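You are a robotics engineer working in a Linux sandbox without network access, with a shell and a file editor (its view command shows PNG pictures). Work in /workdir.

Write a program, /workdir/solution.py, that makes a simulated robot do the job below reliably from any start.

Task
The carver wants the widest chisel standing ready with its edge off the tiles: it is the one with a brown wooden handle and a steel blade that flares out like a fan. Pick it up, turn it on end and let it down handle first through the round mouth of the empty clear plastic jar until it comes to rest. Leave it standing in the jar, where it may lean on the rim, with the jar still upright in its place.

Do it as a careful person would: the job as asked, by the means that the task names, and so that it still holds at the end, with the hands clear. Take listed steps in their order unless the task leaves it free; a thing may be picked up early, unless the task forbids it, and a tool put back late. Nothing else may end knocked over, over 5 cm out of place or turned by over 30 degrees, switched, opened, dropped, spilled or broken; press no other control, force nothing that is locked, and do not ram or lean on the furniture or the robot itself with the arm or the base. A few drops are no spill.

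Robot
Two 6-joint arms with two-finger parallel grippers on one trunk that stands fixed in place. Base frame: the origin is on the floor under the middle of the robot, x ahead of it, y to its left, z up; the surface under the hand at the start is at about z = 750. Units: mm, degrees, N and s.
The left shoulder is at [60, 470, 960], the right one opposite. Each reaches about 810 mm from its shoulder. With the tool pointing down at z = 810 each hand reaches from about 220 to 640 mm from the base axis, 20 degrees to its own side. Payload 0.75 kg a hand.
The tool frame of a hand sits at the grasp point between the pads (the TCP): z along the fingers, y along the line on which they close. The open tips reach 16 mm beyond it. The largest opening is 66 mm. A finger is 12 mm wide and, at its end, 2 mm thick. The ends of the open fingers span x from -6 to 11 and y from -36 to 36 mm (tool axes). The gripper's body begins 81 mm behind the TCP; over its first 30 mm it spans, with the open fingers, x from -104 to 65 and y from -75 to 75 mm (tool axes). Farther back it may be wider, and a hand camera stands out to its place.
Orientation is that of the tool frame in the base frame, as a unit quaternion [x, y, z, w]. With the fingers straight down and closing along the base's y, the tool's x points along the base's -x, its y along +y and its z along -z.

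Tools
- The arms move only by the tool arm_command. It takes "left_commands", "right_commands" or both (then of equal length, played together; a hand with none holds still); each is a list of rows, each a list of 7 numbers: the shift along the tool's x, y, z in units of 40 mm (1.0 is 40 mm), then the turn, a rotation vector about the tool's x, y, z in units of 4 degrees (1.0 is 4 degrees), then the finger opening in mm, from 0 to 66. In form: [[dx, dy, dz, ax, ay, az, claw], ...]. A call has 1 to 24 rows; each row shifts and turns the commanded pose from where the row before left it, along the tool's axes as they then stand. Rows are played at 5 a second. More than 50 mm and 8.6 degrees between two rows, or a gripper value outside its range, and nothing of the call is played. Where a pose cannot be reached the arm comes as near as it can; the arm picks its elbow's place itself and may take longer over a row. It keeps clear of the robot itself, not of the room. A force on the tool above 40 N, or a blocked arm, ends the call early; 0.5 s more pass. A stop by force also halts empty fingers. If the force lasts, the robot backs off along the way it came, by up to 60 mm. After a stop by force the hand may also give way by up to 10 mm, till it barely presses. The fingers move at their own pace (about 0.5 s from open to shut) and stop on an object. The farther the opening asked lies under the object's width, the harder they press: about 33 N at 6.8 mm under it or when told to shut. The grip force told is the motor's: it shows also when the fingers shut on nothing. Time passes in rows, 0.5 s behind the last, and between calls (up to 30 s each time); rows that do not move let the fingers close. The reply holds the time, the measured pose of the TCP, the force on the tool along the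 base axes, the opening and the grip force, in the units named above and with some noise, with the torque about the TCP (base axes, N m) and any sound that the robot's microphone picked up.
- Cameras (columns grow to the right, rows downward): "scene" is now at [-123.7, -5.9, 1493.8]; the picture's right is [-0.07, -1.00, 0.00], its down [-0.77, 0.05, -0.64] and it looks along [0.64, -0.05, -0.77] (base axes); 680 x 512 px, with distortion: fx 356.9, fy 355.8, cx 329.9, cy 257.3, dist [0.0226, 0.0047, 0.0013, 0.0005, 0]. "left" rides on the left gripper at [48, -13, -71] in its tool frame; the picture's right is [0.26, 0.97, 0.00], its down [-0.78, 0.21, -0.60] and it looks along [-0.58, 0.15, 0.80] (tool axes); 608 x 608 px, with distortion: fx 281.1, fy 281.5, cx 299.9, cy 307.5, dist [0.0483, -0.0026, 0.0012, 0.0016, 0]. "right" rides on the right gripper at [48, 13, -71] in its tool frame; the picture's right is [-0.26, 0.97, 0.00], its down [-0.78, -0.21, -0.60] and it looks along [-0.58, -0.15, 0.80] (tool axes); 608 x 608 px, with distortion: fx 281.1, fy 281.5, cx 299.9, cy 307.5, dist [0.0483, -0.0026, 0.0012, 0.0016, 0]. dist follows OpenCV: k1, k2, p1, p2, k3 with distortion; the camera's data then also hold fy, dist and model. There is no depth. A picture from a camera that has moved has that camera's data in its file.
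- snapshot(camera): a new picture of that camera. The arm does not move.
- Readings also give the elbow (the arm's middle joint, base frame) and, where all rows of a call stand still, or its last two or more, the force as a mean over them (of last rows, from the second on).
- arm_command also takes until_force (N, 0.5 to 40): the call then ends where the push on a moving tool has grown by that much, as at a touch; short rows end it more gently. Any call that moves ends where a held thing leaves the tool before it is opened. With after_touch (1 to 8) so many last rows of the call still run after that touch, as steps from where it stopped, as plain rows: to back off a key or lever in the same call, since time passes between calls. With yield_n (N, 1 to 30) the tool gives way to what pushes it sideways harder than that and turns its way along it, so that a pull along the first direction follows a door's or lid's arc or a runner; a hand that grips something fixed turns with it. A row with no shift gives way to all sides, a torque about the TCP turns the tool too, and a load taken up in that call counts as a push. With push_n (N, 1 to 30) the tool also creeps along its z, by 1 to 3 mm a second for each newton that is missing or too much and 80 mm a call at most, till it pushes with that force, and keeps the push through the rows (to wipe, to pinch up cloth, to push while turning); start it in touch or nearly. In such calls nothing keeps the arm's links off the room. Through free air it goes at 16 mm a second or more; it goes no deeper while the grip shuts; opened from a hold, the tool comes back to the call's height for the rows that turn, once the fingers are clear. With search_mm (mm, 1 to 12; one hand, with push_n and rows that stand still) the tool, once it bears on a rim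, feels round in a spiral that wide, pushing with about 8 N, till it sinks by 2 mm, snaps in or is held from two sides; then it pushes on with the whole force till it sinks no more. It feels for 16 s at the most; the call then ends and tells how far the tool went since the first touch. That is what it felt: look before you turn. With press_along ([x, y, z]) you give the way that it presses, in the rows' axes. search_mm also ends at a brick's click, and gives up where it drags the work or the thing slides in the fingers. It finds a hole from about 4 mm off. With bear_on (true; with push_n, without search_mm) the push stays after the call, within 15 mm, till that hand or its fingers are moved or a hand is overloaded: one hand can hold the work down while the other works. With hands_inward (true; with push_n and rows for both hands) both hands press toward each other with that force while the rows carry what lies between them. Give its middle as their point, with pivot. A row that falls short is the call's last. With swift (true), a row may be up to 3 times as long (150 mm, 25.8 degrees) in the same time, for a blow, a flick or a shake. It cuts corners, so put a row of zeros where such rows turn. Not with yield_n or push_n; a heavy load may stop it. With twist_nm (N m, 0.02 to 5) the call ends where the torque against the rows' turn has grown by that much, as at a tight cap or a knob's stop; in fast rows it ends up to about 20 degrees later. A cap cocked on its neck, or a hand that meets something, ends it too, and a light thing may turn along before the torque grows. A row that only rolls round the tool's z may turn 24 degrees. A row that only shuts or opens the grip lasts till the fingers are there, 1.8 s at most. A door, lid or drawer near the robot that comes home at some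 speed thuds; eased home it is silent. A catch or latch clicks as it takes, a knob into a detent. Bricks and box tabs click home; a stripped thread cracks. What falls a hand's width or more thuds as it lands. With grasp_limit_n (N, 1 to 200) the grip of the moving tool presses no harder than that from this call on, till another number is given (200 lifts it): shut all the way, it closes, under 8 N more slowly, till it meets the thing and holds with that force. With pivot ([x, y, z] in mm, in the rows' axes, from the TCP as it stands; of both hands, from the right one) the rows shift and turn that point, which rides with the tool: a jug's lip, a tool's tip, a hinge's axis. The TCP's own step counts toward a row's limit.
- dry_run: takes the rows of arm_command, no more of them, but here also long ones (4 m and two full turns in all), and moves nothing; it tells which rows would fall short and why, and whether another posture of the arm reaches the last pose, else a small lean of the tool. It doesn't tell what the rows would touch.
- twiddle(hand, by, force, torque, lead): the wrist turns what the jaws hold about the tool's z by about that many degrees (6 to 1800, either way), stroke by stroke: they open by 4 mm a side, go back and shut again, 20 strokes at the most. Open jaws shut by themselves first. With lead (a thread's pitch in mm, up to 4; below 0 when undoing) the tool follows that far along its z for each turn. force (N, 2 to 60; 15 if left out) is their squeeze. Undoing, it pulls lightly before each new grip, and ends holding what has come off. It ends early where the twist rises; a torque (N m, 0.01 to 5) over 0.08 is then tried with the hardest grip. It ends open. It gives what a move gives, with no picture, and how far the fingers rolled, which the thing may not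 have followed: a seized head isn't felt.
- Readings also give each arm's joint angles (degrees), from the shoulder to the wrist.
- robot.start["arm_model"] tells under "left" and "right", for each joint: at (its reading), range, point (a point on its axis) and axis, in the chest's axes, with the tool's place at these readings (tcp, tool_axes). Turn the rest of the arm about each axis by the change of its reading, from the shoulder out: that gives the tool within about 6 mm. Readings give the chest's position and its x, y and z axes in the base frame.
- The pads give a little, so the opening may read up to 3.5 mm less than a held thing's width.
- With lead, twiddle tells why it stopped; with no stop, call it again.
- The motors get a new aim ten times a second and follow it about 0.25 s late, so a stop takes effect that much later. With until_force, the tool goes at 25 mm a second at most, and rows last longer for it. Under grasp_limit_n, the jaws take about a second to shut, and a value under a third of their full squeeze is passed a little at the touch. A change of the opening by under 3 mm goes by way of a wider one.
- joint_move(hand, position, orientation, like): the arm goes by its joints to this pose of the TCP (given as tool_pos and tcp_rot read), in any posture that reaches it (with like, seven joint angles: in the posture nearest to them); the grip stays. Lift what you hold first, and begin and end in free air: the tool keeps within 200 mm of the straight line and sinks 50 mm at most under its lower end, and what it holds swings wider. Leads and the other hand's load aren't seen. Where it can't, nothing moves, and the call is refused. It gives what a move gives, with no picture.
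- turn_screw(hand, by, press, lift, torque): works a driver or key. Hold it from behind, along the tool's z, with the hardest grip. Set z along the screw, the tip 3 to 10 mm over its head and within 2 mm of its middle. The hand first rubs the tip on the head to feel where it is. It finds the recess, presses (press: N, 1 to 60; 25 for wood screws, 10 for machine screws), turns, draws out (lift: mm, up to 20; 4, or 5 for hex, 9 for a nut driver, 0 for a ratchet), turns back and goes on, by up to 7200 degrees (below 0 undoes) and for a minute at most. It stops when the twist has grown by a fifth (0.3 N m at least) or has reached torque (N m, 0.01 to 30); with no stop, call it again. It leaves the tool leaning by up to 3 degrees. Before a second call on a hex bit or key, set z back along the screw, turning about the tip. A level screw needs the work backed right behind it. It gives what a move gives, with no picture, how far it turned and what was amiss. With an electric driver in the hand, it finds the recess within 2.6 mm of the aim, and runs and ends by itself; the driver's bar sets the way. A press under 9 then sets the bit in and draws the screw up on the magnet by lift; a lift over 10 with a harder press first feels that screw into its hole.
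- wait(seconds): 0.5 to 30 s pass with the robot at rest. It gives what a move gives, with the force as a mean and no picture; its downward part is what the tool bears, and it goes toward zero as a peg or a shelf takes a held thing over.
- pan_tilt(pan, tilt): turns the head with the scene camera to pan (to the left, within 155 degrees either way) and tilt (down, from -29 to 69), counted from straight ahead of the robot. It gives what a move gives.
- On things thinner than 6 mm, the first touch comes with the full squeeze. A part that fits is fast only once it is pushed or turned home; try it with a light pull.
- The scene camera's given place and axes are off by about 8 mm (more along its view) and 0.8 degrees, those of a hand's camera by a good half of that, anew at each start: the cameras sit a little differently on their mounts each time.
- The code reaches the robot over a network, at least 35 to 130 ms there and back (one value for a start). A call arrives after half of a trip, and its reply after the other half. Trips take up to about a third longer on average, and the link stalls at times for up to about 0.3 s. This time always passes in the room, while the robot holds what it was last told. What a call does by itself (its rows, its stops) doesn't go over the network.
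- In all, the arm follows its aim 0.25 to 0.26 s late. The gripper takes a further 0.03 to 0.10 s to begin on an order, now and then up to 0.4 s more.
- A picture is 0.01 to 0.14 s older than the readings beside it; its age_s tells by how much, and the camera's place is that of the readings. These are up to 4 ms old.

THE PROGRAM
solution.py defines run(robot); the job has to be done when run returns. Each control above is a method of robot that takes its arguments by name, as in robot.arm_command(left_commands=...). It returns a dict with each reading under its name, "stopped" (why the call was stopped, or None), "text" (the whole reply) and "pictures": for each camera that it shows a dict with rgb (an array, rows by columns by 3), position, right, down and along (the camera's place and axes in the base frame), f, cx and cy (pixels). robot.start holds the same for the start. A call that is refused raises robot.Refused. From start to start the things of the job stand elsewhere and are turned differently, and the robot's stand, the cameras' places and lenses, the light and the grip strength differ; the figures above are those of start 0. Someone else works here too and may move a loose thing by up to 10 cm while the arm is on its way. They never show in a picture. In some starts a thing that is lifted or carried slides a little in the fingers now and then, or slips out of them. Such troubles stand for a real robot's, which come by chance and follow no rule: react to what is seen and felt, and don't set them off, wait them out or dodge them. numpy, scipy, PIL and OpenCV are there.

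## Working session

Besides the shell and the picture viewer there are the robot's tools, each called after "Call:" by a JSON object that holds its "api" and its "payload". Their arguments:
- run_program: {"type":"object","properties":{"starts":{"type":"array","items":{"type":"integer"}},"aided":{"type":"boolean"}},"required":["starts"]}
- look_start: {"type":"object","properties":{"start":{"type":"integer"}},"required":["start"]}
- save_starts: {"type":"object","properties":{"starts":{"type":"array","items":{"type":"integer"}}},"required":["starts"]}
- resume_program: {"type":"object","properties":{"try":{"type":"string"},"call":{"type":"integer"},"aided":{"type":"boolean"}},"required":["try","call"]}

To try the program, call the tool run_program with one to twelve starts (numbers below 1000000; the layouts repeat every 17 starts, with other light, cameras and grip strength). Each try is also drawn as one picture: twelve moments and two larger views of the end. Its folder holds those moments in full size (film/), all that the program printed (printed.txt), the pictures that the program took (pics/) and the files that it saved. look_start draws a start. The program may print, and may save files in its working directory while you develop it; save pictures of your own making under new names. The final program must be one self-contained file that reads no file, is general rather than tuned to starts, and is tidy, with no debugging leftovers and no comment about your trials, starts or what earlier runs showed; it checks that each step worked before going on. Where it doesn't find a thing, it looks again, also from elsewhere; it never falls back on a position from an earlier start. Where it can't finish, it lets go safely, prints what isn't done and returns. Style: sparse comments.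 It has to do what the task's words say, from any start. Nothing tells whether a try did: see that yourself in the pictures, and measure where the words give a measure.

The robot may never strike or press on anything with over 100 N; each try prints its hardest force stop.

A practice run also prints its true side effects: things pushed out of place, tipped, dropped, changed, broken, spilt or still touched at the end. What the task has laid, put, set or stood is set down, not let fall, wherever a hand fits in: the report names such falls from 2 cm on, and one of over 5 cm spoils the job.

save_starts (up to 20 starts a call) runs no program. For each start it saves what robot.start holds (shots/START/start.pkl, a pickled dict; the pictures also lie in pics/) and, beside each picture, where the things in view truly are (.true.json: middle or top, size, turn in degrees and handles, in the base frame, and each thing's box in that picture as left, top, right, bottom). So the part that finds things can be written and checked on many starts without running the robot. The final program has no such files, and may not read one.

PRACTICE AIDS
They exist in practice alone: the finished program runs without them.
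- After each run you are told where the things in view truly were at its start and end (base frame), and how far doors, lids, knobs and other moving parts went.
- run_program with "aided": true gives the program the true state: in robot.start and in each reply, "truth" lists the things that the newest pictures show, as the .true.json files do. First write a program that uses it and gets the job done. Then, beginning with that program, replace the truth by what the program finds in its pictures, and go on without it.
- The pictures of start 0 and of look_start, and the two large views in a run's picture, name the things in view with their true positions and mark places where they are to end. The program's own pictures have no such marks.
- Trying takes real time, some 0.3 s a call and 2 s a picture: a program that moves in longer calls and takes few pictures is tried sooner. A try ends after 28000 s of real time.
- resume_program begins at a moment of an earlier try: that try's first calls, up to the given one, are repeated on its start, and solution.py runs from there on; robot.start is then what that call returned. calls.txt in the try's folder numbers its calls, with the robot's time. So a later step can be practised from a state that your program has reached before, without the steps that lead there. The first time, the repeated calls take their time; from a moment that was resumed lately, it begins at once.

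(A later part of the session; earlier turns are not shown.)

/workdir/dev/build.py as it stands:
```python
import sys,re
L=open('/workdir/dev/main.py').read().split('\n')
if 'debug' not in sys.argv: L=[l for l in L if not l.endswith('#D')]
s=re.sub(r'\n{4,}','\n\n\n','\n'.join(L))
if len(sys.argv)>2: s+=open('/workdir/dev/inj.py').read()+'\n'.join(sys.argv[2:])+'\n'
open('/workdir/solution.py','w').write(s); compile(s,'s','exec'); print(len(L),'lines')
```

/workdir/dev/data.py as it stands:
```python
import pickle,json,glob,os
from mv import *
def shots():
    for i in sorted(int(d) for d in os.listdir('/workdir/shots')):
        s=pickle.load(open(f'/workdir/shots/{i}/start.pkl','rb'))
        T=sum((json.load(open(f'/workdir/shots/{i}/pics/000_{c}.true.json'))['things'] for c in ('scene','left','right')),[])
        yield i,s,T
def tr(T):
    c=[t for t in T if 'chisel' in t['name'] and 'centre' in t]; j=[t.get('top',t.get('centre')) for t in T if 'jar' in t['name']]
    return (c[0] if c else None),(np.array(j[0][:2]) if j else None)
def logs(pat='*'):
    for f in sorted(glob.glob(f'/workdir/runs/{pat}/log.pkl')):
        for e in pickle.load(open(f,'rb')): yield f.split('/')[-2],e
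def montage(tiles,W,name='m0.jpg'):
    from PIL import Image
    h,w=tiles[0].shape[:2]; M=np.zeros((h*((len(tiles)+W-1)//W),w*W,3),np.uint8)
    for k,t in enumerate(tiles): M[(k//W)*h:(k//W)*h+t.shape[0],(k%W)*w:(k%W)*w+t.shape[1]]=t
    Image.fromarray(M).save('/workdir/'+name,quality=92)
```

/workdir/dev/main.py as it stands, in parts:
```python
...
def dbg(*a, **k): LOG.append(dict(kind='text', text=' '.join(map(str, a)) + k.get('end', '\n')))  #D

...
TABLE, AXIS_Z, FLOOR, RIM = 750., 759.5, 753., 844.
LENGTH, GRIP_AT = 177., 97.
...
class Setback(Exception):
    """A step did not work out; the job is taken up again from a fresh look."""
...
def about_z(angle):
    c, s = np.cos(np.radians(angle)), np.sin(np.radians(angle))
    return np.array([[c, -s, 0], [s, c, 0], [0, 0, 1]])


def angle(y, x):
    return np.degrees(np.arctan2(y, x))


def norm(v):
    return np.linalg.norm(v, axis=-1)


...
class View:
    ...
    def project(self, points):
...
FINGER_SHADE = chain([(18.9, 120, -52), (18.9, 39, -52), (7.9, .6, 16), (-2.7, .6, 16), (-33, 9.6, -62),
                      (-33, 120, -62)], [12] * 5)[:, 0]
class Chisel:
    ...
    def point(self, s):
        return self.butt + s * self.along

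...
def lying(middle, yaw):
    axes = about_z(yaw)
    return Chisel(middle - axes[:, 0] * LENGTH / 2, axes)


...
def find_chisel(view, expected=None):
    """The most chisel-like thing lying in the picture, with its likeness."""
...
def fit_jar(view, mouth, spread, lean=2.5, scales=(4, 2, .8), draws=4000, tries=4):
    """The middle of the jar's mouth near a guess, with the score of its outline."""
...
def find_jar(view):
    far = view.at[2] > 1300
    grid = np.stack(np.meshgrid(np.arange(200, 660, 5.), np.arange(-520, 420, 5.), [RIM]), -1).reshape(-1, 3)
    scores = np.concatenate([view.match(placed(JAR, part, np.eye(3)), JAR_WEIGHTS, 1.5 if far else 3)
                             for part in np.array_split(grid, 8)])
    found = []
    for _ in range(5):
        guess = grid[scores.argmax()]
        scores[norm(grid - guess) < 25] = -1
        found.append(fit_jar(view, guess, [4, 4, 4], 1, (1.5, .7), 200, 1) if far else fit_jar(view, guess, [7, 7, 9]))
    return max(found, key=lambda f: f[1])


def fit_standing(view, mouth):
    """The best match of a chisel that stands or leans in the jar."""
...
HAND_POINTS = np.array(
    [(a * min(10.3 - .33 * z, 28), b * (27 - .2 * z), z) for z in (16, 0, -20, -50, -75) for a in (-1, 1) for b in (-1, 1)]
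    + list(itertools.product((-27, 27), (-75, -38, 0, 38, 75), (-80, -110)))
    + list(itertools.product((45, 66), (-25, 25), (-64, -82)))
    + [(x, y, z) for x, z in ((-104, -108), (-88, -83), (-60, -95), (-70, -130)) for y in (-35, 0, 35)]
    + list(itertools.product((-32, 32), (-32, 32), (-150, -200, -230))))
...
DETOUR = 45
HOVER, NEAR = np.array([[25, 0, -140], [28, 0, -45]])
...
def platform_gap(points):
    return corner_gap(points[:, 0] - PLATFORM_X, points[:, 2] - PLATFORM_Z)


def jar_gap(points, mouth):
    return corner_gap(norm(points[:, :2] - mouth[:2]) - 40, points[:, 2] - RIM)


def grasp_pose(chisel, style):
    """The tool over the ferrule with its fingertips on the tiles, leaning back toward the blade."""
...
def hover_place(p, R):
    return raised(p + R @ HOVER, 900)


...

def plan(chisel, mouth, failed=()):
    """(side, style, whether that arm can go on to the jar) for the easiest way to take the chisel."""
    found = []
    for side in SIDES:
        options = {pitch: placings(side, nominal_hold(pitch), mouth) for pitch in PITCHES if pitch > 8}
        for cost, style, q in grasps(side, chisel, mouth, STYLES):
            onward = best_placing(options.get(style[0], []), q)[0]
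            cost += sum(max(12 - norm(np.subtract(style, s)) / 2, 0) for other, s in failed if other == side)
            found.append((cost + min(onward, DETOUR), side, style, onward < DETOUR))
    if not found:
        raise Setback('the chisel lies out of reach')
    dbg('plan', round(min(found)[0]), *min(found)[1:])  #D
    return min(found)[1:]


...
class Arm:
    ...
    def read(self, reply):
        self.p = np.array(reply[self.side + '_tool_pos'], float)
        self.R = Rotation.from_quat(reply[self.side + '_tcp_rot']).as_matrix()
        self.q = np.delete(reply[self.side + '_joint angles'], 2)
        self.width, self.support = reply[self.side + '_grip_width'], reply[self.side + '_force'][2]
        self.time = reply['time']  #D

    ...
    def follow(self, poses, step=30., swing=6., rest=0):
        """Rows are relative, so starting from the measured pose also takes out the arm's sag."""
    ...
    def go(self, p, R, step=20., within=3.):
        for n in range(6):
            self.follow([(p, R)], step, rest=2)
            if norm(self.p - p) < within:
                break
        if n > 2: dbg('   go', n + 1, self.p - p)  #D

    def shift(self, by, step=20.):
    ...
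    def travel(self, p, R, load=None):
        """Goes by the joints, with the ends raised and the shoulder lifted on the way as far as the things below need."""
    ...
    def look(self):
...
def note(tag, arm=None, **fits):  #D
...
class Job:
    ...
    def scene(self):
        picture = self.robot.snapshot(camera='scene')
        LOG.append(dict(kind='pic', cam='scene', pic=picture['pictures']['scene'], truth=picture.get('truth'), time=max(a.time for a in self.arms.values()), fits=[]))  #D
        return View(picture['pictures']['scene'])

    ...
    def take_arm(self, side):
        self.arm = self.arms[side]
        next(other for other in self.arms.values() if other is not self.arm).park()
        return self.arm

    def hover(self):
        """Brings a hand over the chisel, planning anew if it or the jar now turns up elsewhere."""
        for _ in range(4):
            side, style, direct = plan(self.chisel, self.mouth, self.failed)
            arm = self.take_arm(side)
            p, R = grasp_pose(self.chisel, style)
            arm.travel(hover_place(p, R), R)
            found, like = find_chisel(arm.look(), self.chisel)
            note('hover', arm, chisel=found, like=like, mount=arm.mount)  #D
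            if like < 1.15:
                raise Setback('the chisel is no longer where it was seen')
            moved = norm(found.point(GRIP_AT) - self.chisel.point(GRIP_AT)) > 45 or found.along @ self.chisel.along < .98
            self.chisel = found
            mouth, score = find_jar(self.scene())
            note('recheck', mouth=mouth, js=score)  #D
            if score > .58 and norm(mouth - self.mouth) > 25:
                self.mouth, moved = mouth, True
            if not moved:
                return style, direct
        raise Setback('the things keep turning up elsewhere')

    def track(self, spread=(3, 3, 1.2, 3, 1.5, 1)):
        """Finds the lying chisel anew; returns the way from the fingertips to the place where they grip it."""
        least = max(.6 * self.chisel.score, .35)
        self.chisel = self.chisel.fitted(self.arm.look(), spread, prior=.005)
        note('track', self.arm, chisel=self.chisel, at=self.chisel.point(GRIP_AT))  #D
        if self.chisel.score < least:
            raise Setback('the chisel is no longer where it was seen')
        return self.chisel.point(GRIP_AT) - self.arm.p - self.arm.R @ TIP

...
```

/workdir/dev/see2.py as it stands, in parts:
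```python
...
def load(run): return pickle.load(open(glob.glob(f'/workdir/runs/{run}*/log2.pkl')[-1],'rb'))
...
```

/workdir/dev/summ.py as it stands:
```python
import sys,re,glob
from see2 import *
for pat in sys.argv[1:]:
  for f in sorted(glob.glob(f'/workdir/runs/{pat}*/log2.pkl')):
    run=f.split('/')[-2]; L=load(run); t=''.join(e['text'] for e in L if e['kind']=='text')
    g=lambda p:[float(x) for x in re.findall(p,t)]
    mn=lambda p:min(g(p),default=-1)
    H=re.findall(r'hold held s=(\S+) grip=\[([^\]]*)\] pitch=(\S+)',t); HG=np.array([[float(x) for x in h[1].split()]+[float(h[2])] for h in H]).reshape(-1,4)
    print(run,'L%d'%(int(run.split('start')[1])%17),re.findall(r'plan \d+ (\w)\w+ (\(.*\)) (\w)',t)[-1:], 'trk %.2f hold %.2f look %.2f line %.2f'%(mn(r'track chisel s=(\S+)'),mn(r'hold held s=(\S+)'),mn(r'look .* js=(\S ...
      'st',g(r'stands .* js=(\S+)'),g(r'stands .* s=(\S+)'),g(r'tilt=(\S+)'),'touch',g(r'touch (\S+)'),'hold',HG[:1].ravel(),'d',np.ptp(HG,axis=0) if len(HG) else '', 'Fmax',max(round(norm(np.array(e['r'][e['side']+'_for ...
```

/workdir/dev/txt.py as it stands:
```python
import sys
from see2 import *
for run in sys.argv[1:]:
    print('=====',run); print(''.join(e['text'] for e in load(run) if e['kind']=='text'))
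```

```bash
cd /workdir/dev; cat > t40.py <<'E'
import sys,re,glob
from see2 import *
rows=[]
for f in sorted(glob.glob('/workdir/runs/01[0-9]*/log2.pkl')+glob.glob('/workdir/runs/00[0-9]*/log2.pkl')):
    run=f.split('/')[-2]
    try: L=load(run)
    except Exception as e: continue
    P=[e for e in L if e['kind']=='pic' and 'tag' in e]
    tags=[e['tag'] for e in P]
    if tags.count('survey')!=1 or tags.count('hover')!=1 or tags.count('look')!=1: continue
    g=lambda t:P[tags.index(t)]['fits']
    try:
        cs=[x for x in g('survey') if x[0]=='chisel'][0]; js=[x for x in g('survey') if x[0]=='jar'][0]
        ch=[x for x in g('hover') if x[0]=='chisel'][0]; jl=[x for x in g('look') if x[0]=='jar'][0]
        ct=[x for x in [e for e in P if e['tag']=='track'][-1]['fits'] if x[0]=='chisel'][0]
    except Exception as e: continue
    pt=lambda c:c[1]+97*c[2][:,0]
    rows.append(np.r_[(pt(ch)-pt(cs))[:2],(pt(ct)-pt(cs))[:2],(jl[1]-js[1])[:2]])
    if norm(rows[-1][4:])>25: print(run,rows[-1])
R=np.array(rows); R=R[(abs(R)<60).all(1)]; print(len(R))
for name,a in (('hover',R[:,:2]),('track',R[:,2:4])):
  for k in (0,.4,.6,.8,1):
    r=norm(R[:,4:]-k*a); print(name,k,r.mean().round(1),np.percentile(r,90).round(1),r.max().round(1))
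print(R.mean(0),R.std(0))
E
python t40.py; cat see2.py | head -40
```

```text
013_start305 [-29.5  10.8 -25.2   6.3 -27.3  13.5]
013_start308 [-19.6 -15.1 -22.3  -9.7 -23.8  -7.9]
015_start224 [ -7.6  21.  -12.    3.1 -25.    5.4]
017_start10332 [-42.2   0.1 -37.   -4.8 -47.3  -5.8]
017_start11333 [-24.2   5.2 -22.6   2.7 -26.6   1.4]
017_start6328 [-21.   12.7 -28.4  16.6 -29.3   1.9]
37
hover 0 15.4 26.0 47.7
hover 0.4 11.8 18.5 31.0
hover 0.6 10.8 17.7 22.8
hover 0.8 10.4 16.0 22.1
hover 1 11.0 17.8 23.5
track 0 15.4 26.0 47.7
track 0.4 11.5 18.1 32.8
track 0.6 9.9 16.7 25.3
track 0.8 8.9 15.8 18.5
track 1 8.7 15.0 19.8
[-8.4  2.3 -6.5 -0.  -7.6 -1.1] [11.9  8.9 11.8  8.  13.1  9. ]
import sys,pickle,glob
from main import *
from data import montage
from see import draw
def load(run): return pickle.load(open(glob.glob(f'/workdir/runs/{run}*/log2.pkl')[-1],'rb'))
def tile(e,S=380,crop=True):
    v=View(e['pic'])
    if e['cam']!='scene': v.at=v.at+e['R']@e['mount']
    im=(255*(v.rgb/255.)**.75).astype(np.uint8)
    for f in e.get('fits',[]):
        im=draw(v,Chisel(f[1],f[2]).outline(v.at) if f[0]=='chisel' else placed(JAR,f[1],np.eye(3)),k=1,im=im)
    im=im[90:390,180:480] if e['cam']=='scene' else (im[40:540,54:554] if crop else im)
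    im=cv2.resize(im,(S,S),interpolation=cv2.INTER_AREA); cv2.putText(im,f"{e['time']:.0f} {e.get('tag')}",(4,S-8),0,.5,(0,255,255),1); return im
if __name__=='__main__':
    T=[]
    for a in sys.argv[1:]:
        run,_,sel=a.partition(':'); P=[e for e in load(run) if e['kind']=='pic']
        if sel: P=[P[int(i)] for i in sel.split(',')]
        T+=[tile(e,380 if len(P)<=12 else 300) for e in P]
    S=min(t.shape[0] for t in T); montage([cv2.resize(t,(S,S)) for t in T],1520//S)
```

```bash
cd /workdir/dev; cat > t41.py <<'E'
import sys,re,glob
from see2 import *
from multiprocessing import Pool
def view_of(e):
    v=View(e['pic']); v.at=v.at+e['R']@e['mount']
    for sign in (1,-1):
        shade=v.project((FINGER_SHADE+Y*e['w']/2)*[1,sign,1]@e['R'].T+e['p'])
        cv2.fillPoly(v.seen,[shade.round().astype(np.int32)],0)
    v.seen=cv2.erode(v.seen,np.ones((7,7))); return v
def one(f):
    cv2.setNumThreads(1)
    run=f.split('/')[-2]; L=load(run)
    P=[e for e in L if e['kind']=='pic' and 'tag' in e]; tags=[e['tag'] for e in P]
    if tags.count('survey')!=1 or tags.count('look')!=1: return ''
    g=lambda t,k:[x for x in P[tags.index(t)]['fits'] if x[0]==k][0]
    js,jl=g('survey','jar')[1],g('look','jar')[1]; c=g('hover','chisel'); cp=c[1]+97*c[2][:,0]
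    hv=view_of(P[tags.index('hover')]); m,s=find_jar(hv)
    lv=view_of(P[tags.index('look')]); m2,s2=find_jar(lv)
    ok=[]
    for r in (35,50,65):
        n=0
        for a in (0,90,180,270):
            mm,ss=fit_jar(lv,np.r_[(jl+about_z(a)@X*r)[:2],RIM],[18,18,7],tries=7); n+=norm((mm-jl)[:2])<8
            if norm((mm-jl)[:2])>8 and ss>.33: ok.append('FP%.2f'%ss)
        ok.append(int(n))
    return f'{run} L{int(run.split("start")[1])%17} d={norm((cp-jl)[:2]):.0f} hover {m-jl} {s:.2f} | look glob {m2-jl} {s2:.2f} {ok}'
if __name__=='__main__':
    with Pool(4) as p:
        for r in p.map(one,sorted(glob.glob('/workdir/runs/01[67]*/log2.pkl'))):
            if r: print(r)
E
nproc; time OMP_NUM_THREADS=1 python t41.py
```

```text
2
016_start311 L5 d=117 hover [-21.5   3.8   4.4] 0.58 | look glob [ 0.2 -0.   0.2] 0.73 [4, 4, 4]
016_start312 L6 d=355 hover [ 176.9 -368.4  -22.5] 0.53 | look glob [ 0.1 -0.1 -0.3] 0.63 [4, 4, 4]
016_start313 L7 d=235 hover [209.4 328.7   5.6] 0.57 | look glob [-0.  -0.  -0.1] 0.46 [4, 4, 4]
016_start314 L8 d=208 hover [255.5 113.4   0. ] 0.45 | look glob [-0. -0. -0.] 0.62 [4, 4, 4]
016_start315 L9 d=200 hover [-7.8 -4.6  6.2] 0.60 | look glob [-0.  -0.  -0.1] 0.68 [4, 4, 4]
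016_start317 L11 d=171 hover [-21.3 460.1  21.6] 0.47 | look glob [ 0.  0. -0.] 0.90 [4, 4, 4]
016_start318 L12 d=287 hover [ 116.1 -249.     1.5] 0.41 | look glob [ 0.  -0.   0.1] 0.85 [4, 4, 4]
016_start319 L13 d=212 hover [186.8 541.2   4.7] 0.53 | look glob [ 0.1 -0.1 -0.5] 0.84 [4, 4, 4]
016_start321 L15 d=287 hover [230.3 -22.   -0.5] 0.47 | look glob [ 0.   0.  -0.2] 0.63 [4, 4, 4]
016_start322 L16 d=132 hover [ 6.3  9.4 -9.1] 0.66 | look glob [ 0.  -0.  -0.2] 0.69 [4, 4, 4]
017_start10332 L13 d=213 hover [ -1.3 636.4  28.7] 0.60 | look glob [ 0.1 -0.2  0.3] 0.64 [4, 4, 4]
017_start11333 L11 d=173 hover [-61.6 454.1  18.5] 0.58 | look glob [ 0.  0. -0.] 0.88 [4, 4, 4]
017_start12334 L9 d=198 hover [-3.7 -7.4 10.1] 0.57 | look glob [0.  0.  0.1] 0.58 [4, 4, 4]
017_start2324 L12 d=284 hover [ 140.3 -296.4    0.2] 0.45 | look glob [ 0.  0. -0.] 0.72 [4, 4, 4]
017_start5327 L6 d=352 hover [ 118.2 -367.5   -8.3] 0.57 | look glob [ 0.1 -0.1 -0.1] 0.70 [4, 4, 4]
017_start6328 L4 d=281 hover [177.4 108.1   8.8] 0.47 | look glob [ 0.1  0.1 -0.5] 0.84 [4, 4, 4]
017_start7329 L2 d=200 hover [-78.4 375.8   8.3] 0.50 | look glob [-0.  -0.   0.1] 0.67 [4, 4, 4]
017_start9331 L15 d=287 hover [-37.9 180.8  -2.6] 0.45 | look glob [-0. -0.  0.] 0.70 [4, 4, 4]
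real	8m33.140s
user	14m57.374s
sys	1m14.598s
```

```bash
cd /workdir/dev; cat > t42.py <<'E'
import sys,re,glob
from see2 import *
for f in sorted(sum((glob.glob(f'/workdir/runs/{p}*/log2.pkl') for p in sys.argv[1:]),[])):
    run=f.split('/')[-2]; L=load(run); t=''.join(e['text'] for e in L if e['kind']=='text')
    P=[e for e in L if e['kind']=='pic' and 'tag' in e]; tags=[e['tag'] for e in P]
    g=lambda t,k:[x for x in P[tags.index(t)]['fits'] if x[0]==k][0]
    side,style=re.findall(r'plan \d+ (\w+) (\(.*\))',t)[0]; style=eval(style)
    js=g('survey','jar')[1]; jl=g('look','jar')[1]
    C=lambda c:lying(np.r_[(c[1]+88.5*c[2][:,0])[:2],AXIS_Z],angle(c[2][1,0],c[2][0,0]))
    cs,ch=C(g('survey','chisel')),C(g('hover','chisel')); last=P[tags.index('hold')-1]; ct=C(last['fits'][0])
    out=[]
    for c,m in ((cs,js),(ch,js+.8*(ch.butt-cs.butt)),(ct,jl)):
        p,R=grasp_pose(c,style); pts=np.vstack([HAND_POINTS,HAND_POINTS+NEAR])@R.T+p
        out.append((round(platform_gap(pts)),round(jar_gap(pts,m))))
    if min(min(o) for o in out)<30: print(run,'L%d'%(int(run.split('start')[1])%17),side,style,out)
E
python t42.py 013 016 017
```

```text
013_start302 L13 right (22, 0, 0) [(190, 26), (200, 24), (204, 31)]
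013_start303 L14 left (16, -15, -6) [(22, 32), (22, 18), (22, 26)]
013_start304 L15 right (28, 0, 0) [(18, 199), (13, 206), (15, 197)]
013_start307 L1 left (28, 8, 6) [(320, 10), (73, 49), (71, 302)]
013_start308 L2 right (22, -8, 0) [(29, 64), (14, 60), (12, 58)]
013_start309 L3 right (22, -8, 0) [(23, 39), (24, 36), (26, 52)]
013_start310 L4 right (16, 0, 0) [(23, 159), (21, 149), (16, 170)]
016_start314 L8 left (22, 15, 6) [(27, 133), (18, 132), (24, 132)]
016_start316 L10 left (22, 8, 6) [(23, 197), (16, 198), (21, 195)]
016_start317 L11 left (10, -8, 0) [(23, 32), (33, 31), (27, 31)]
016_start319 L13 right (22, 0, 6) [(194, 29), (196, 28), (200, 30)]
016_start320 L14 left (16, -15, -6) [(266, 58), (22, 4), (22, 25)]
016_start321 L15 right (28, 0, 0) [(21, 200), (13, 209), (17, 197)]
017_start10332 L13 right (22, 8, 0) [(224, 27), (183, 26), (188, 27)]
017_start11333 L11 right (22, 0, 6) [(22, 24), (-1, 28), (-1, 23)]
017_start1323 L14 left (16, -15, -6) [(290, 66), (22, 6), (22, 27)]
017_start3325 L10 left (16, 8, 6) [(25, 184), (23, 185), (26, 175)]
017_start6328 L4 right (22, 0, 0) [(26, 176), (4, 170), (1, 184)]
017_start7329 L2 right (22, -15, -6) [(24, 36), (29, 31), (30, 41)]
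017_start9331 L15 right (28, 0, 0) [(19, 201), (13, 209), (17, 197)]
```

```bash
cd /workdir/dev; python - <<'E'
s=open('main.py').read()
a=s.index("    def hover(self):"); b=s.index("    def track(self")
s=s[:a]+'''    def hover(self):
        """Brings a hand over the chisel, and plans anew from what the cameras then show."""
        side, style, direct = plan(self.chisel, self.mouth, self.failed)
        sighting, drift = self.mouth, np.zeros(3)
        for _ in range(5):
            arm = self.take_arm(side)
            p, R = grasp_pose(self.chisel, style)
            arm.travel(hover_place(p, R), R)
            found, like = find_chisel(arm.look(), self.chisel)
            note('hover', arm, chisel=found, like=like, mount=arm.mount)  #D
            if like < 1.15:
                raise Setback('the chisel is no longer where it was seen')
            shift = (found.point(GRIP_AT) - self.chisel.point(GRIP_AT)) * [1, 1, 0]
            moved = norm(shift) > 55 or found.along @ self.chisel.along < .98
            if not moved:
                drift += .8 * shift  # A camera that misplaces the chisel misplaces the jar alike.
            mouth, score = find_jar(self.scene())
            note('recheck', mouth=mouth, js=score, drift=drift)  #D
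            if score > .58:
                sighting = mouth
            self.chisel, self.mouth, begun = found, sighting + drift, (side, style)
            side, style, direct = plan(self.chisel, self.mouth, self.failed, begun)
            if (side, style) == begun and not moved:
                return style, direct
        raise Setback('the things keep turning up elsewhere')

'''+s[b:]
s=s.replace("def plan(chisel, mouth, failed=()):","def plan(chisel, mouth, failed=(), begun=None):")
s=s.replace("""            found.append((cost + min(onward, DETOUR), side, style, onward < DETOUR))""",
"""            found.append((cost + min(onward, DETOUR) - 7 * ((side, style) == begun), side, style, onward < DETOUR))""")
s=s.replace("""    return max(found, key=lambda f: f[1])


def fit_standing""","""    mouth, score = max(found, key=lambda f: f[1])
    return mouth, score if far else score - .1


def fit_standing""")
s=s.replace("""        for n in range(6):
            self.follow([(p, R)], step, rest=2)
            if norm(self.p - p) < within:
                break
        if n > 2: dbg('   go', n + 1, self.p - p)  #D
""","""        for _ in range(6):
            self.follow([(p, R)], step, rest=2)
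            if norm(self.p - p) < within:
                break
        if _ > 2: dbg('   go', _ + 1, self.p - p)  #D
""")
open('main.py','w').write(s)
E
diff main_v4.py main.py | head -90; python build.py debug; python txt.py 016_start320 | head -12
```

```text
298c298,299
<     return max(found, key=lambda f: f[1])
---
>     mouth, score = max(found, key=lambda f: f[1])
>     return mouth, score if far else score - .1
491c492
< def plan(chisel, mouth, failed=()):
---
> def plan(chisel, mouth, failed=(), begun=None):
499c500
<             found.append((cost + min(onward, DETOUR), side, style, onward < DETOUR))
---
>             found.append((cost + min(onward, DETOUR) - 7 * ((side, style) == begun), side, style, onward < DETOUR))
572c573
<         for n in range(6):
---
>         for _ in range(6):
576c577
<         if n > 2: dbg('   go', n + 1, self.p - p)  #D
---
>         if _ > 2: dbg('   go', _ + 1, self.p - p)  #D
714,716c715,718
<         """Brings a hand over the chisel, planning anew if it or the jar now turns up elsewhere."""
<         for _ in range(4):
<             side, style, direct = plan(self.chisel, self.mouth, self.failed)
---
>         """Brings a hand over the chisel, and plans anew from what the cameras then show."""
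>         side, style, direct = plan(self.chisel, self.mouth, self.failed)
>         sighting, drift = self.mouth, np.zeros(3)
>         for _ in range(5):
724,729c726,727
<             moved = norm(found.point(GRIP_AT) - self.chisel.point(GRIP_AT)) > 45 or found.along @ self.chisel.along < .98
<             self.chisel = found
<             mouth, score = find_jar(self.scene())
<             note('recheck', mouth=mouth, js=score)  #D
<             if score > .58 and norm(mouth - self.mouth) > 25:
<                 self.mouth, moved = mouth, True
---
>             shift = (found.point(GRIP_AT) - self.chisel.point(GRIP_AT)) * [1, 1, 0]
>             moved = norm(shift) > 55 or found.along @ self.chisel.along < .98
730a729,736
>                 drift += .8 * shift  # A camera that misplaces the chisel misplaces the jar alike.
>             mouth, score = find_jar(self.scene())
>             note('recheck', mouth=mouth, js=score, drift=drift)  #D
>             if score > .58:
>                 sighting = mouth
>             self.chisel, self.mouth, begun = found, sighting + drift, (side, style)
>             side, style, direct = plan(self.chisel, self.mouth, self.failed, begun)
>             if (side, style) == begun and not moved:
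963 lines
===== 016_start320
[10] survey chisel s=0.54 grip=[486.  248.1 760.7] yaw=-87 like=0.81 mouth=[363.1 136.6 838.2] js=0.74
[24] survey chisel s=1.06 grip=[225.5 283.6 763.5] yaw=-110 like=1.77 mouth=[363.1 136.6 838.2] js=0.74
plan 27 left (16, -15, -6) True
[40] hover chisel s=1.12 grip=[-32.5  -8.8 139.1] pitch=15 skew=4.9 like=1.8 mount=[ 7.6 -4.2 -3.2]
[40] recheck mouth=[361.5 137.2 841.6] js=0.5
[55] track chisel s=1.16 grip=[-27.3   0.6  87.4] pitch=15 skew=5.4 at=[237.6 285.7 762.2]
[61] track chisel s=1.08 grip=[-29.4   0.3  38.1] pitch=14 skew=5.5 at=[238.3 284.9 762.2]
[66] track chisel s=0.92 grip=[ 0.9 -2.5  4.1] pitch=14 skew=6.3 at=[238.9 284.7 760.5]
9.0/6 6.8/6 4.2/7 3.0/15 2.8/22 touch 2.8 14.4 [-0.3  0.9]
[75] track chisel s=0.78 grip=[ 0.4  0.7 -3.2] pitch=14 skew=6.1 at=[238.8 285.6 760. ]
[81] hold held s=0.58 grip=[ 0.7 -0.1 -4.1] pitch=16 skew=-1.0 near=0.44 far=0.58 w=17.4
```

Call:
{"api": "run_program", "payload": {"starts": [11333,6328,10332,404,405,406,407,409,410,411,412,413]}}

```text
start 11333: the program ran to its end; ended at 186 s after 83 calls; force stops 0; side effects: none; picture: runs/018_start11333/film.png
truly, at the start (base frame, mm): extra wide flat chisel middle [249.0, 86.0, 759.0], turned -82.0 degrees; plastic jar top [380.0, -37.0, 753.0], turned -90.0 degrees; plastic jar middle [380.0, -37.0, 797.0], turned -90.0 degrees; glue bottle middle [320.0, -287.0, 799.0], turned -90.0 degrees; marking scriber middle [506.0, 213.0, 759.0], turned 98.0 degrees; handpiece cord middle [609.0, -129.0, 753.0]; handpiece rest middle [560.0, -350.0, 765.0], turned -90.0 degrees; rotary handpiece middle [676.0, 231.0, 763.0], turned 126.0 degrees; pale stick offcut middle [686.0, -108.0, 756.0], turned -68.0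 degrees; collet ring middle [676.0, 231.0, 763.0], turned to -0.0 degrees (shut 0.0, open 60.0)
truly, at the end (base frame, mm): extra wide flat chisel middle [373.0, -36.0, 843.0], turned 177.0 degrees; plastic jar top [380.0, -37.0, 753.0], turned -90.0 degrees; glue bottle middle [320.0, -287.0, 799.0], turned -90.0 degrees; large whetstone middle [580.0, -580.0, 764.0], turned -10.0 degrees; whetstone soaking trough middle [560.0, -675.0, 777.0], turned 0.0 degrees; handpiece rest middle [560.0, -350.0, 765.0], turned -90.0 degrees
truly, parts that move: collet ring turns from 0 (shut) to 60 (open) degrees: -0 at the start, -0 to -0 on the way, -0 at the end; direction switch slides from 0 (shut) to 16 (open) mm: 0 at the start, 0 to 0 on the way, 0 at the end; power switch turns from -14 (shut) to 14 (open) degrees: -14 at the start, -14 to -14 on the way, -14 at the end
The chisel stands in the jar.

start 6328: the program ran to its end; ended at 178 s after 74 calls; force stops 0; side effects: none; picture: runs/018_start6328/film.png
truly, at the start (base frame, mm): extra wide flat chisel middle [318.0, -112.0, 759.0], turned 179.0 degrees; plastic jar top [430.0, -349.0, 753.0], turned -90.0 degrees; plastic jar middle [430.0, -349.0, 797.0], turned -90.0 degrees; glue bottle middle [370.0, -599.0, 799.0], turned -90.0 degrees; handpiece rest middle [610.0, -400.0, 765.0], turned -90.0 degrees; marking scriber middle [556.0, 163.0, 759.0], turned 98.0 degrees; large whetstone middle [630.0, -630.0, 764.0], turned -10.0 degrees; handpiece cord middle [659.0, -179.0, 753.0]
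truly, at the end (base frame, mm): extra wide flat chisel middle [437.0, -358.0, 843.0], turned -98.0 degrees; plastic jar top [431.0, -349.0, 753.0], turned -90.0 degrees; glue bottle middle [370.0, -599.0, 799.0], turned -90.0 degrees; plastic jar middle [431.0, -349.0, 797.0], turned -90.0 degrees; handpiece rest middle [610.0, -400.0, 765.0], turned -90.0 degrees
truly, parts that move: power switch turns from -14 (shut) to 14 (open) degrees: -14 at the start, -14 to -14 on the way, -14 at the end; speed dial turns from 0 (shut) to 270 (open) degrees: 0 at the start, 0 to 0 on the way, 0 at the end
The chisel stands in the jar.

start 10332: the program ran to its end; ended at 165 s after 77 calls; force stops 0; side effects: none; picture: runs/018_start10332/film.png
truly, at the start (base frame, mm): extra wide flat chisel middle [450.0, -7.0, 759.0], turned -87.0 degrees; plastic jar top [430.0, -216.0, 753.0], turned -90.0 degrees; plastic jar middle [430.0, -216.0, 797.0], turned -90.0 degrees; glue bottle middle [370.0, -466.0, 799.0], turned -90.0 degrees; marking scriber middle [556.0, 213.0, 759.0], turned 98.0 degrees; handpiece rest middle [610.0, -350.0, 765.0], turned -90.0 degrees; handpiece cord middle [659.0, -129.0, 753.0]
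truly, at the end (base frame, mm): extra wide flat chisel middle [429.0, -212.0, 843.0], turned 162.0 degrees; plastic jar top [430.0, -216.0, 753.0], turned -90.0 degrees; plastic jar middle [430.0, -216.0, 797.0], turned -90.0 degrees; handpiece cord middle [659.0, -129.0, 753.0]; handpiece rest middle [610.0, -350.0, 765.0], turned -90.0 degrees; glue bottle middle [370.0, -466.0, 799.0], turned -90.0 degrees; pale stick offcut middle [736.0, -108.0, 756.0], turned -68.0 degrees; marking scriber middle [556.0, 213.0, 759.0], turned 98.0 degrees; power switch middle [787.0, -316.0, 842.0], turned to -14.0 degrees (shut -14.0, open 14.0)
truly, parts that move: power switch turns from -14 (shut) to 14 (open) degrees: -14 at the start, -14 to -14 on the way, -14 at the end; direction switch slides from 0 (shut) to 16 (open) mm: 0 at the start, 0 to 0 on the way, 0 at the end; collet ring turns from 0 (shut) to 60 (open) degrees: -0 at the start, -0 to -0 on the way, -0 at the end; speed dial turns from 0 (shut) to 270 (open) degrees: 0 at the start, 0 to 0 on the way, 0 at the end
The chisel stands in the jar.

start 404: the program ran to its end; ended at 192 s after 82 calls; force stops 0; side effects: none; picture: runs/018_start404/film.png
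truly, at the start (base frame, mm): extra wide flat chisel middle [450.0, -7.0, 759.0], turned -87.0 degrees; plastic jar top [430.0, -216.0, 753.0], turned -90.0 degrees; plastic jar middle [430.0, -216.0, 797.0], turned -90.0 degrees; glue bottle middle [370.0, -466.0, 799.0], turned -90.0 degrees; handpiece rest middle [610.0, -350.0, 765.0], turned -90.0 degrees; handpiece cord middle [659.0, -129.0, 753.0]; marking scriber middle [556.0, 213.0, 759.0], turned 98.0 degrees; large whetstone middle [630.0, -580.0, 764.0], turned -10.0 degrees; power switch middle [787.0, -316.0, 842.0], turned to -14.0 degrees (shut -14.0, open 14.0); direction switch middle [786.0, -368.0, 845.0], slid to 0.0 (shut 0.0, open 16.0)
truly, at the end (base frame, mm): extra wide flat chisel middle [428.0, -211.0, 843.0], turned 145.0 degrees; plastic jar top [431.0, -215.0, 753.0], turned -90.0 degrees; glue bottle middle [370.0, -466.0, 799.0], turned -90.0 degrees; plastic jar middle [431.0, -215.0, 797.0], turned -90.0 degrees; large whetstone middle [630.0, -580.0, 764.0], turned -10.0 degrees; whetstone soaking trough middle [610.0, -675.0, 777.0], turned 0.0 degrees
truly, parts that move: power switch turns from -14 (shut) to 14 (open) degrees: -14 at the start, -14 to -14 on the way, -14 at the end; direction switch slides from 0 (shut) to 16 (open) mm: 0 at the start, 0 to 0 on the way, 0 at the end; collet ring turns from 0 (shut) to 60 (open) degrees: -0 at the start, -0 to -0 on the way, -0 at the end
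The chisel stands in the jar.

start 405: the program ran to its end; ended at 170 s after 68 calls; force stops 0; side effects: none; picture: runs/018_start405/film.png
truly, at the start (base frame, mm): extra wide flat chisel middle [238.0, 287.0, 759.0], turned -110.0 degrees; plastic jar top [380.0, 149.0, 753.0], turned -90.0 degrees; plastic jar middle [380.0, 149.0, 797.0], turned -90.0 degrees; glue bottle middle [320.0, -101.0, 799.0], turned -90.0 degrees; marking scriber middle [506.0, 263.0, 759.0], turned 98.0 degrees; handpiece cord middle [609.0, -79.0, 753.0]; rough prop block middle [689.0, 486.0, 772.0], turned -149.0 degrees; rotary handpiece middle [676.0, 281.0, 763.0], turned 126.0 degrees; collet ring middle [676.0, 281.0, 763.0], turned to -0.0 degrees (shut 0.0, open 60.0); rough prop block middle [659.0, 649.0, 772.0], turned -143.0 degrees
truly, at the end (base frame, mm): extra wide flat chisel middle [378.0, 126.0, 841.0], turned -97.0 degrees; plastic jar top [380.0, 149.0, 753.0], turned -90.0 degrees; whetstone soaking trough middle [560.0, -625.0, 777.0], turned 0.0 degrees; large whetstone middle [580.0, -530.0, 764.0], turned -10.0 degrees
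truly, parts that move: collet ring turns from 0 (shut) to 60 (open) degrees: -0 at the start, -0 to -0 on the way, -0 at the end
The chisel stands in the jar.

start 406: the program ran to its end; ended at 159 s after 70 calls; force stops 0; side effects: none; picture: runs/018_start406/film.png
truly, at the start (base frame, mm): extra wide flat chisel middle [348.0, -61.0, 759.0], turned 171.0 degrees; plastic jar top [430.0, -337.0, 753.0], turned -90.0 degrees; plastic jar middle [430.0, -337.0, 797.0], turned -90.0 degrees; marking scriber middle [556.0, 163.0, 759.0], turned 98.0 degrees; glue bottle middle [370.0, -587.0, 799.0], turned -90.0 degrees; handpiece rest middle [610.0, -400.0, 765.0], turned -90.0 degrees; handpiece cord middle [659.0, -179.0, 753.0]
truly, at the end (base frame, mm): extra wide flat chisel middle [431.0, -338.0, 843.0], turned -106.0 degrees; plastic jar top [430.0, -337.0, 753.0], turned -90.0 degrees; glue bottle middle [370.0, -587.0, 799.0], turned -90.0 degrees; plastic jar middle [430.0, -337.0, 797.0], turned -90.0 degrees; handpiece rest middle [610.0, -400.0, 765.0], turned -90.0 degrees
truly, parts that move: power switch turns from -14 (shut) to 14 (open) degrees: -14 at the start, -14 to -14 on the way, -14 at the end; direction switch slides from 0 (shut) to 16 (open) mm: 0 at the start, 0 to 0 on the way, 0 at the end; speed dial turns from 0 (shut) to 270 (open) degrees: 0 at the start, 0 to 0 on the way, 0 at the end
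The chisel stands in the jar.

start 407: the program ran to its end; ended at 169 s after 71 calls; force stops 0; side effects: none; picture: runs/018_start407/film.png
truly, at the start (base frame, mm): extra wide flat chisel middle [419.0, 27.0, 759.0], turned 163.0 degrees; plastic jar top [480.0, -69.0, 753.0], turned -90.0 degrees; plastic jar middle [480.0, -69.0, 797.0], turned -90.0 degrees; glue bottle middle [420.0, -319.0, 799.0], turned -90.0 degrees; marking scriber middle [606.0, 163.0, 759.0], turned 98.0 degrees; handpiece cord middle [709.0, -179.0, 753.0]; rotary handpiece middle [776.0, 181.0, 763.0], turned 126.0 degrees; handpiece rest middle [660.0, -400.0, 765.0], turned -90.0 degrees; collet ring middle [776.0, 181.0, 763.0], turned to -0.0 degrees (shut 0.0, open 60.0)
truly, at the end (base frame, mm): extra wide flat chisel middle [479.0, -69.0, 843.0], turned -43.0 degrees; plastic jar top [480.0, -69.0, 753.0], turned -90.0 degrees; glue bottle middle [420.0, -319.0, 799.0], turned -90.0 degrees
truly, parts that move: collet ring turns from 0 (shut) to 60 (open) degrees: -0 at the start, -0 to -0 on the way, -0 at the end
The chisel stands in the jar.

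start 409: the program ran to its end; ended at 177 s after 73 calls; force stops 0; side effects: none; picture: runs/018_start409/film.png
truly, at the start (base frame, mm): extra wide flat chisel middle [372.0, 331.0, 759.0], turned 139.0 degrees; plastic jar middle [480.0, -12.0, 797.0], turned -90.0 degrees; glue bottle middle [420.0, -262.0, 799.0], turned -90.0 degrees; marking scriber middle [606.0, 213.0, 759.0], turned 98.0 degrees; rough prop block middle [789.0, 436.0, 772.0], turned -149.0 degrees; rotary handpiece middle [776.0, 231.0, 763.0], turned 126.0 degrees; collet ring middle [776.0, 231.0, 763.0], turned to -0.0 degrees (shut 0.0, open 60.0)
truly, at the end (base frame, mm): extra wide flat chisel middle [483.0, -16.0, 843.0], turned -155.0 degrees; plastic jar top [480.0, -12.0, 753.0], turned -90.0 degrees; glue bottle middle [420.0, -262.0, 799.0], turned -90.0 degrees
truly, parts that move: collet ring turns from 0 (shut) to 60 (open) degrees: -0 at the start, -0 to -0 on the way, -0 at the end
The chisel stands in the jar.

start 410: the program ran to its end; ended at 157 s after 66 calls; force stops 0; side effects: none; picture: runs/018_start410/film.png
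truly, at the start (base frame, mm): extra wide flat chisel middle [253.0, 47.0, 759.0], turned -96.0 degrees; plastic jar middle [430.0, -42.0, 797.0], turned -90.0 degrees; glue bottle middle [370.0, -292.0, 799.0], turned -90.0 degrees; marking scriber middle [556.0, 213.0, 759.0], turned 98.0 degrees; handpiece cord middle [659.0, -129.0, 753.0]; handpiece rest middle [610.0, -350.0, 765.0], turned -90.0 degrees; pale stick offcut middle [736.0, -108.0, 756.0], turned -68.0 degrees
truly, at the end (base frame, mm): extra wide flat chisel middle [429.0, -39.0, 843.0], turned -124.0 degrees; plastic jar top [430.0, -42.0, 753.0], turned -90.0 degrees; glue bottle middle [370.0, -292.0, 799.0], turned -90.0 degrees; large whetstone middle [630.0, -580.0, 764.0], turned -10.0 degrees; whetstone soaking trough middle [610.0, -675.0, 777.0], turned 0.0 degrees
truly, parts that move: collet ring turns from 0 (shut) to 60 (open) degrees: -0 at the start, -0 to -0 on the way, -0 at the end; direction switch slides from 0 (shut) to 16 (open) mm: 0 at the start, 0 to 0 on the way, 0 at the end; power switch turns from -14 (shut) to 14 (open) degrees: -14 at the start, -14 to -14 on the way, -14 at the end
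The chisel stands in the jar.

start 411: the program ran to its end; ended at 189 s after 85 calls; force stops 0; side effects: none; picture: runs/018_start411/film.png
truly, at the start (base frame, mm): extra wide flat chisel middle [290.0, 134.0, 759.0], turned -118.0 degrees; plastic jar middle [430.0, 42.0, 797.0], turned -90.0 degrees; glue bottle middle [370.0, -208.0, 799.0], turned -90.0 degrees; marking scriber middle [556.0, 213.0, 759.0], turned 98.0 degrees; rotary handpiece middle [726.0, 231.0, 763.0], turned 126.0 degrees; rough prop block middle [739.0, 436.0, 772.0], turned -149.0 degrees; collet ring middle [726.0, 231.0, 763.0], turned to -0.0 degrees (shut 0.0, open 60.0); handpiece cord middle [659.0, -129.0, 753.0]; rough prop block middle [709.0, 599.0, 772.0], turned -143.0 degrees
truly, at the end (base frame, mm): extra wide flat chisel middle [427.0, 45.0, 843.0], turned -52.0 degrees; plastic jar top [429.0, 41.0, 753.0], turned -90.0 degrees; glue bottle middle [370.0, -208.0, 799.0], turned -90.0 degrees; large whetstone middle [630.0, -580.0, 764.0], turned -10.0 degrees; whetstone soaking trough middle [610.0, -675.0, 777.0], turned 0.0 degrees
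truly, parts that move: collet ring turns from 0 (shut) to 60 (open) degrees: -0 at the start, -0 to -0 on the way, -0 at the end
The chisel stands in the jar.

start 412: the program ran to its end; ended at 170 s after 79 calls; force stops 0; side effects: none; picture: runs/018_start412/film.png
truly, at the start (base frame, mm): extra wide flat chisel middle [318.0, -112.0, 759.0], turned 179.0 degrees; plastic jar middle [430.0, -349.0, 797.0], turned -90.0 degrees; marking scriber middle [556.0, 163.0, 759.0], turned 98.0 degrees; glue bottle middle [370.0, -599.0, 799.0], turned -90.0 degrees; handpiece rest middle [610.0, -400.0, 765.0], turned -90.0 degrees; handpiece cord middle [659.0, -179.0, 753.0]
truly, at the end (base frame, mm): extra wide flat chisel middle [438.0, -356.0, 843.0], turned -70.0 degrees; plastic jar top [430.0, -349.0, 753.0], turned -90.0 degrees; glue bottle middle [370.0, -599.0, 799.0], turned -90.0 degrees; plastic jar middle [430.0, -349.0, 797.0], turned -90.0 degrees; handpiece rest middle [610.0, -400.0, 765.0], turned -90.0 degrees
truly, parts that move: power switch turns from -14 (shut) to 14 (open) degrees: -14 at the start, -14 to -14 on the way, -14 at the end; direction switch slides from 0 (shut) to 16 (open) mm: 0 at the start, 0 to 0 on the way, 0 at the end; speed dial turns from 0 (shut) to 270 (open) degrees: 0 at the start, 0 to 0 on the way, 0 at the end
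The chisel stands in the jar.

start 413: the program ran to its end; ended at 204 s after 94 calls; force stops 0; side effects: none; picture: runs/018_start413/film.png
truly, at the start (base frame, mm): extra wide flat chisel middle [379.0, 10.0, 759.0], turned 12.0 degrees; plastic jar top [377.0, -100.0, 753.0], turned -90.0 degrees; glue bottle middle [317.0, -350.0, 799.0], turned -90.0 degrees; plastic jar middle [377.0, -100.0, 797.0], turned -90.0 degrees; handpiece rest middle [660.0, -350.0, 765.0], turned -90.0 degrees; marking scriber middle [606.0, 213.0, 759.0], turned 98.0 degrees; handpiece cord middle [709.0, -129.0, 753.0]
truly, at the end (base frame, mm): extra wide flat chisel middle [373.0, -101.0, 843.0], turned -75.0 degrees; plastic jar top [377.0, -100.0, 753.0], turned -90.0 degrees; glue bottle middle [317.0, -350.0, 799.0], turned -90.0 degrees
truly, parts that move: collet ring turns from 0 (shut) to 60 (open) degrees: -0 at the start, -0 to -0 on the way, -0 at the end
The chisel stands in the jar.
```

```bash
cd /workdir/dev; python summ.py 018; for r in 018_start11333 018_start6328 018_start413 018_start411; do python txt.py $r | grep -E "plan|hover|recheck|look|survey|===="; done; python txt.py 018_start10332 | tail -12
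```

```text
018_start10332 L13 [('r', '(28, 0, 0)', 'T')] trk 0.83 hold 0.36 look 0.82 line 0.54 st [0.98] [0.49] [5.08] touch [1.1, 5.8] hold [-2.2  0.4 -3.7 29. ] d [0.4 0.1 0.5 0. ] Fmax 27 SB 0
018_start11333 L11 [('r', '(16, -8, -6)', 'T')] trk 0.84 hold 0.40 look 0.80 line 0.58 st [0.91] [0.53] [2.78] touch [1.5, 2.2] hold [-1.3 -0.  -6.1 14. ] d [0.3 0.1 0.2 1. ] Fmax 27 SB 0
018_start404 L13 [('r', '(22, 0, 6)', 'T')] trk 0.66 hold 0.31 look 0.38 line 0.36 st [0.85] [0.51] [5.61] touch [0.8, 11.0] hold [ 1.3 -0.7 -5.6 24. ] d [0.7 0.3 0.3 0. ] Fmax 28 SB 0
018_start405 L14 [('l', '(16, -15, -6)', 'T')] trk 0.81 hold 0.45 look 0.56 line 0.47 st [1.0] [0.56] [13.73] touch [2.4, 3.7] hold [-0.4  0.5 -2.9 14. ] d [0.3 0.2 0.2 0. ] Fmax 22 SB 0
018_start406 L15 [('r', '(22, 0, 0)', 'T')] trk 0.87 hold 0.33 look 0.71 line 0.47 st [0.93] [0.48] [2.49] touch [-0.7, 4.5] hold [-1.8 -0.  -6.  21. ] d [0.2 0.1 0.2 1. ] Fmax 24 SB 0
018_start407 L16 [('l', '(28, 0, 0)', 'T')] trk 0.83 hold 0.36 look 0.60 line 0.38 st [0.9] [0.54] [1.05] touch [0.2, 8.0] hold [-2.2  0.2 -5.4 26. ] d [1.  0.5 1.3 9. ] Fmax 24 SB 0
018_start409 L1 [('l', '(28, 8, 6)', 'T')] trk 0.81 hold 0.36 look 0.54 line 0.39 st [0.94] [0.49] [3.06] touch [1.7, 6.7] hold [-2.   0.1 -5.3 30. ] d [0.8 0.2 0.4 3. ] Fmax 23 SB 0
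018_start410 L2 [('r', '(22, -8, 0)', 'T')] trk 0.96 hold 0.37 look 0.69 line 0.48 st [0.92] [0.54] [0.49] touch [1.8, 6.6] hold [ 0.2  0.2 -4.9 20. ] d [0.5 0.1 0.2 0. ] Fmax 20 SB 0
018_start411 L3 [('l', '(28, 0, 0)', 'T')] trk 0.53 hold 0.33 look 0.55 line 0.55 st [1.1] [0.49] [4.68] touch [3.9, 5.8, 7.2, 4.0] hold [ 5.6  2.  -1.5 27. ] d [4.  1.5 2.8 3. ] Fmax 25 SB 0
018_start412 L4 [('r', '(16, 0, 0)', 'T')] trk 0.88 hold 0.35 look 0.91 line 0.48 st [0.87] [0.51] [5.45] touch [0.0, 2.4] hold [-0.1 -0.4 -5.7 16. ] d [1.7 0.3 0.6 4. ] Fmax 17 SB 0
018_start413 L5 [('l', '(22, -15, -6)', 'T')] trk 0.81 hold 0.36 look 0.61 line 0.50 st [0.98] [0.56] [4.38] touch [1.9, 9.5] hold [-0.3 -0.3 -5.2 21. ] d [0.6 0.3 0.8 0. ] Fmax 28 SB 0
018_start6328 L4 [('r', '(16, 0, 0)', 'T')] trk 0.89 hold 0.35 look 0.91 line 0.48 st [0.96] [0.46] [4.82] touch [1.8, 6.5] hold [-0.9 -0.  -6.  15. ] d [0.4 0.3 0.8 1. ] Fmax 18 SB 0
===== 018_start11333
[9] survey chisel s=0.80 grip=[272.5  76.5 757.2] yaw=-84 like=1.49 mouth=[400.4 -39.2 844.3] js=0.84
plan 15 right (22, 0, 6) True
[25] hover chisel s=1.20 grip=[-33.3  21.9 139.7] pitch=20 skew=-5.5 like=1.88 mount=[-5.4  2.2  4.7]
[25] recheck mouth=[ 558.5 -213.6  843. ] js=0.37 drift=[-19.4   4.5   0. ]
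plan 23 right (16, -8, -6) True
[42] hover chisel s=1.16 grip=[-30.5   2.1 131.5] pitch=15 skew=6.0 like=1.82 mount=[-5.5  2.2  4.9]
[42] recheck mouth=[579.2 116.9 844.9] js=0.41 drift=[-20.1   4.9   0. ]
plan 16 right (16, -8, -6) True
[104] look mouth=[374.3 -37.8 837.9] js=0.8 was=[380.3 -34.3 844.3]
===== 018_start6328
[11] survey chisel s=0.85 grip=[ 334.3 -114.   759.4] yaw=180 like=1.55 mouth=[ 457.9 -359.6  848. ] js=0.74
plan 10 right (22, 0, 0) True
[26] hover chisel s=1.20 grip=[ -4.8  10.7 132.8] pitch=20 skew=-5.5 like=1.84 mount=[0.4 1.1 1.4]
[26] recheck mouth=[ 655.5 -414.9  845.4] js=0.44 drift=[-16.5  10.    0. ]
plan 18 right (16, 0, 0) True
[42] hover chisel s=1.20 grip=[-30.1   1.6 130.3] pitch=16 skew=0.4 like=1.84 mount=[0.4 1.1 1.5]
[42] recheck mouth=[ 654.8 -416.   846. ] js=0.44 drift=[-16.1  10.5   0. ]
plan 11 right (16, 0, 0) True
[108] look mouth=[ 430.4 -356.8  829.3] js=0.91 was=[ 441.8 -349.1  848. ]
===== 018_start413
[9] survey chisel s=0.83 grip=[366.3  10.7 759.8] yaw=13 like=1.55 mouth=[ 358.5 -102.8  848.6] js=0.81
plan 20 left (22, -8, -6) True
[26] hover chisel s=1.19 grip=[ -7.9  -1.2 133. ] pitch=19 skew=9.5 like=1.86 mount=[-0.5 -2.1 -1.5]
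[26] recheck mouth=[ 358.6 -103.   848.5] js=0.8 drift=[12.2  3.2  0. ]
plan 24 left (22, -15, -6) True
[41] hover chisel s=1.20 grip=[-21.9  -1.5 139.9] pitch=21 skew=5.8 like=1.86 mount=[-0.5 -2.1 -1.5]
[41] recheck mouth=[ 358.7 -103.   848.2] js=0.79 drift=[12.2  3.1  0. ]
plan 17 left (22, -15, -6) True
[134] look mouth=[ 383.4 -102.   846.3] js=0.61 was=[370.9 -99.9 848.2]
===== 018_start411
[10] survey chisel s=0.59 grip=[300.9 124.6 758.9] yaw=-120 like=1.18 mouth=[447.9  42.9 842.8] js=0.69
plan 6 left (28, 0, 0) True
[28] hover chisel s=0.84 grip=[-24.7  13.7 164.9] pitch=26 skew=-4.3 like=1.42 mount=[-7.   2.4  1.5]
[28] recheck mouth=[ 646.8 -353.9  845.1] js=0.41 drift=[-4.9 15.3  0. ]
plan 0 left (28, 0, 0) True
[116] look mouth=[423.   41.7 843.5] js=0.55 was=[443.   58.3 842.8]
[104] hold held s=0.42 grip=[-2.2  0.5 -3.7] pitch=29 skew=0.9 near=0.42 far=0.42 w=16.8
[104] look mouth=[ 414.1 -218.   832.5] js=0.82 was=[ 430.4 -214.9  846.7]
[114] hold held s=0.40 grip=[-2.4  0.5 -3.5] pitch=29 skew=0.9 near=0.4 far=0.4 w=16.8
[114] line mouth=[ 415.9 -218.8  830.7] js=0.64 off=4.68
[122] hold held s=0.39 grip=[-2.5  0.5 -3.4] pitch=29 skew=0.9 near=0.39 far=0.4 w=16.8
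[122] line mouth=[ 416.9 -219.8  831.3] js=0.54 off=4.15
[129] hold held s=0.40 grip=[-2.6  0.5 -3.2] pitch=29 skew=0.8 near=0.4 far=0.4 w=16.8
18.2/5 14.6/4 11.4/6 9.6/5 5.7/5 6.0/8 5.8/10 touch 5.8 4.9 [0.8 0.6]
[144] hold held s=0.36 grip=[-2.5  0.4 -3.2] pitch=29 skew=0.7 near=0.36 far=0.37 w=16.8
[159] stands mouth=[ 417.  -219.4  830.2] js=0.98 chisel s=0.49 grip=[ 416.9 -217.5  836.1] yaw=-28 tilt=5.08
[159] end
```

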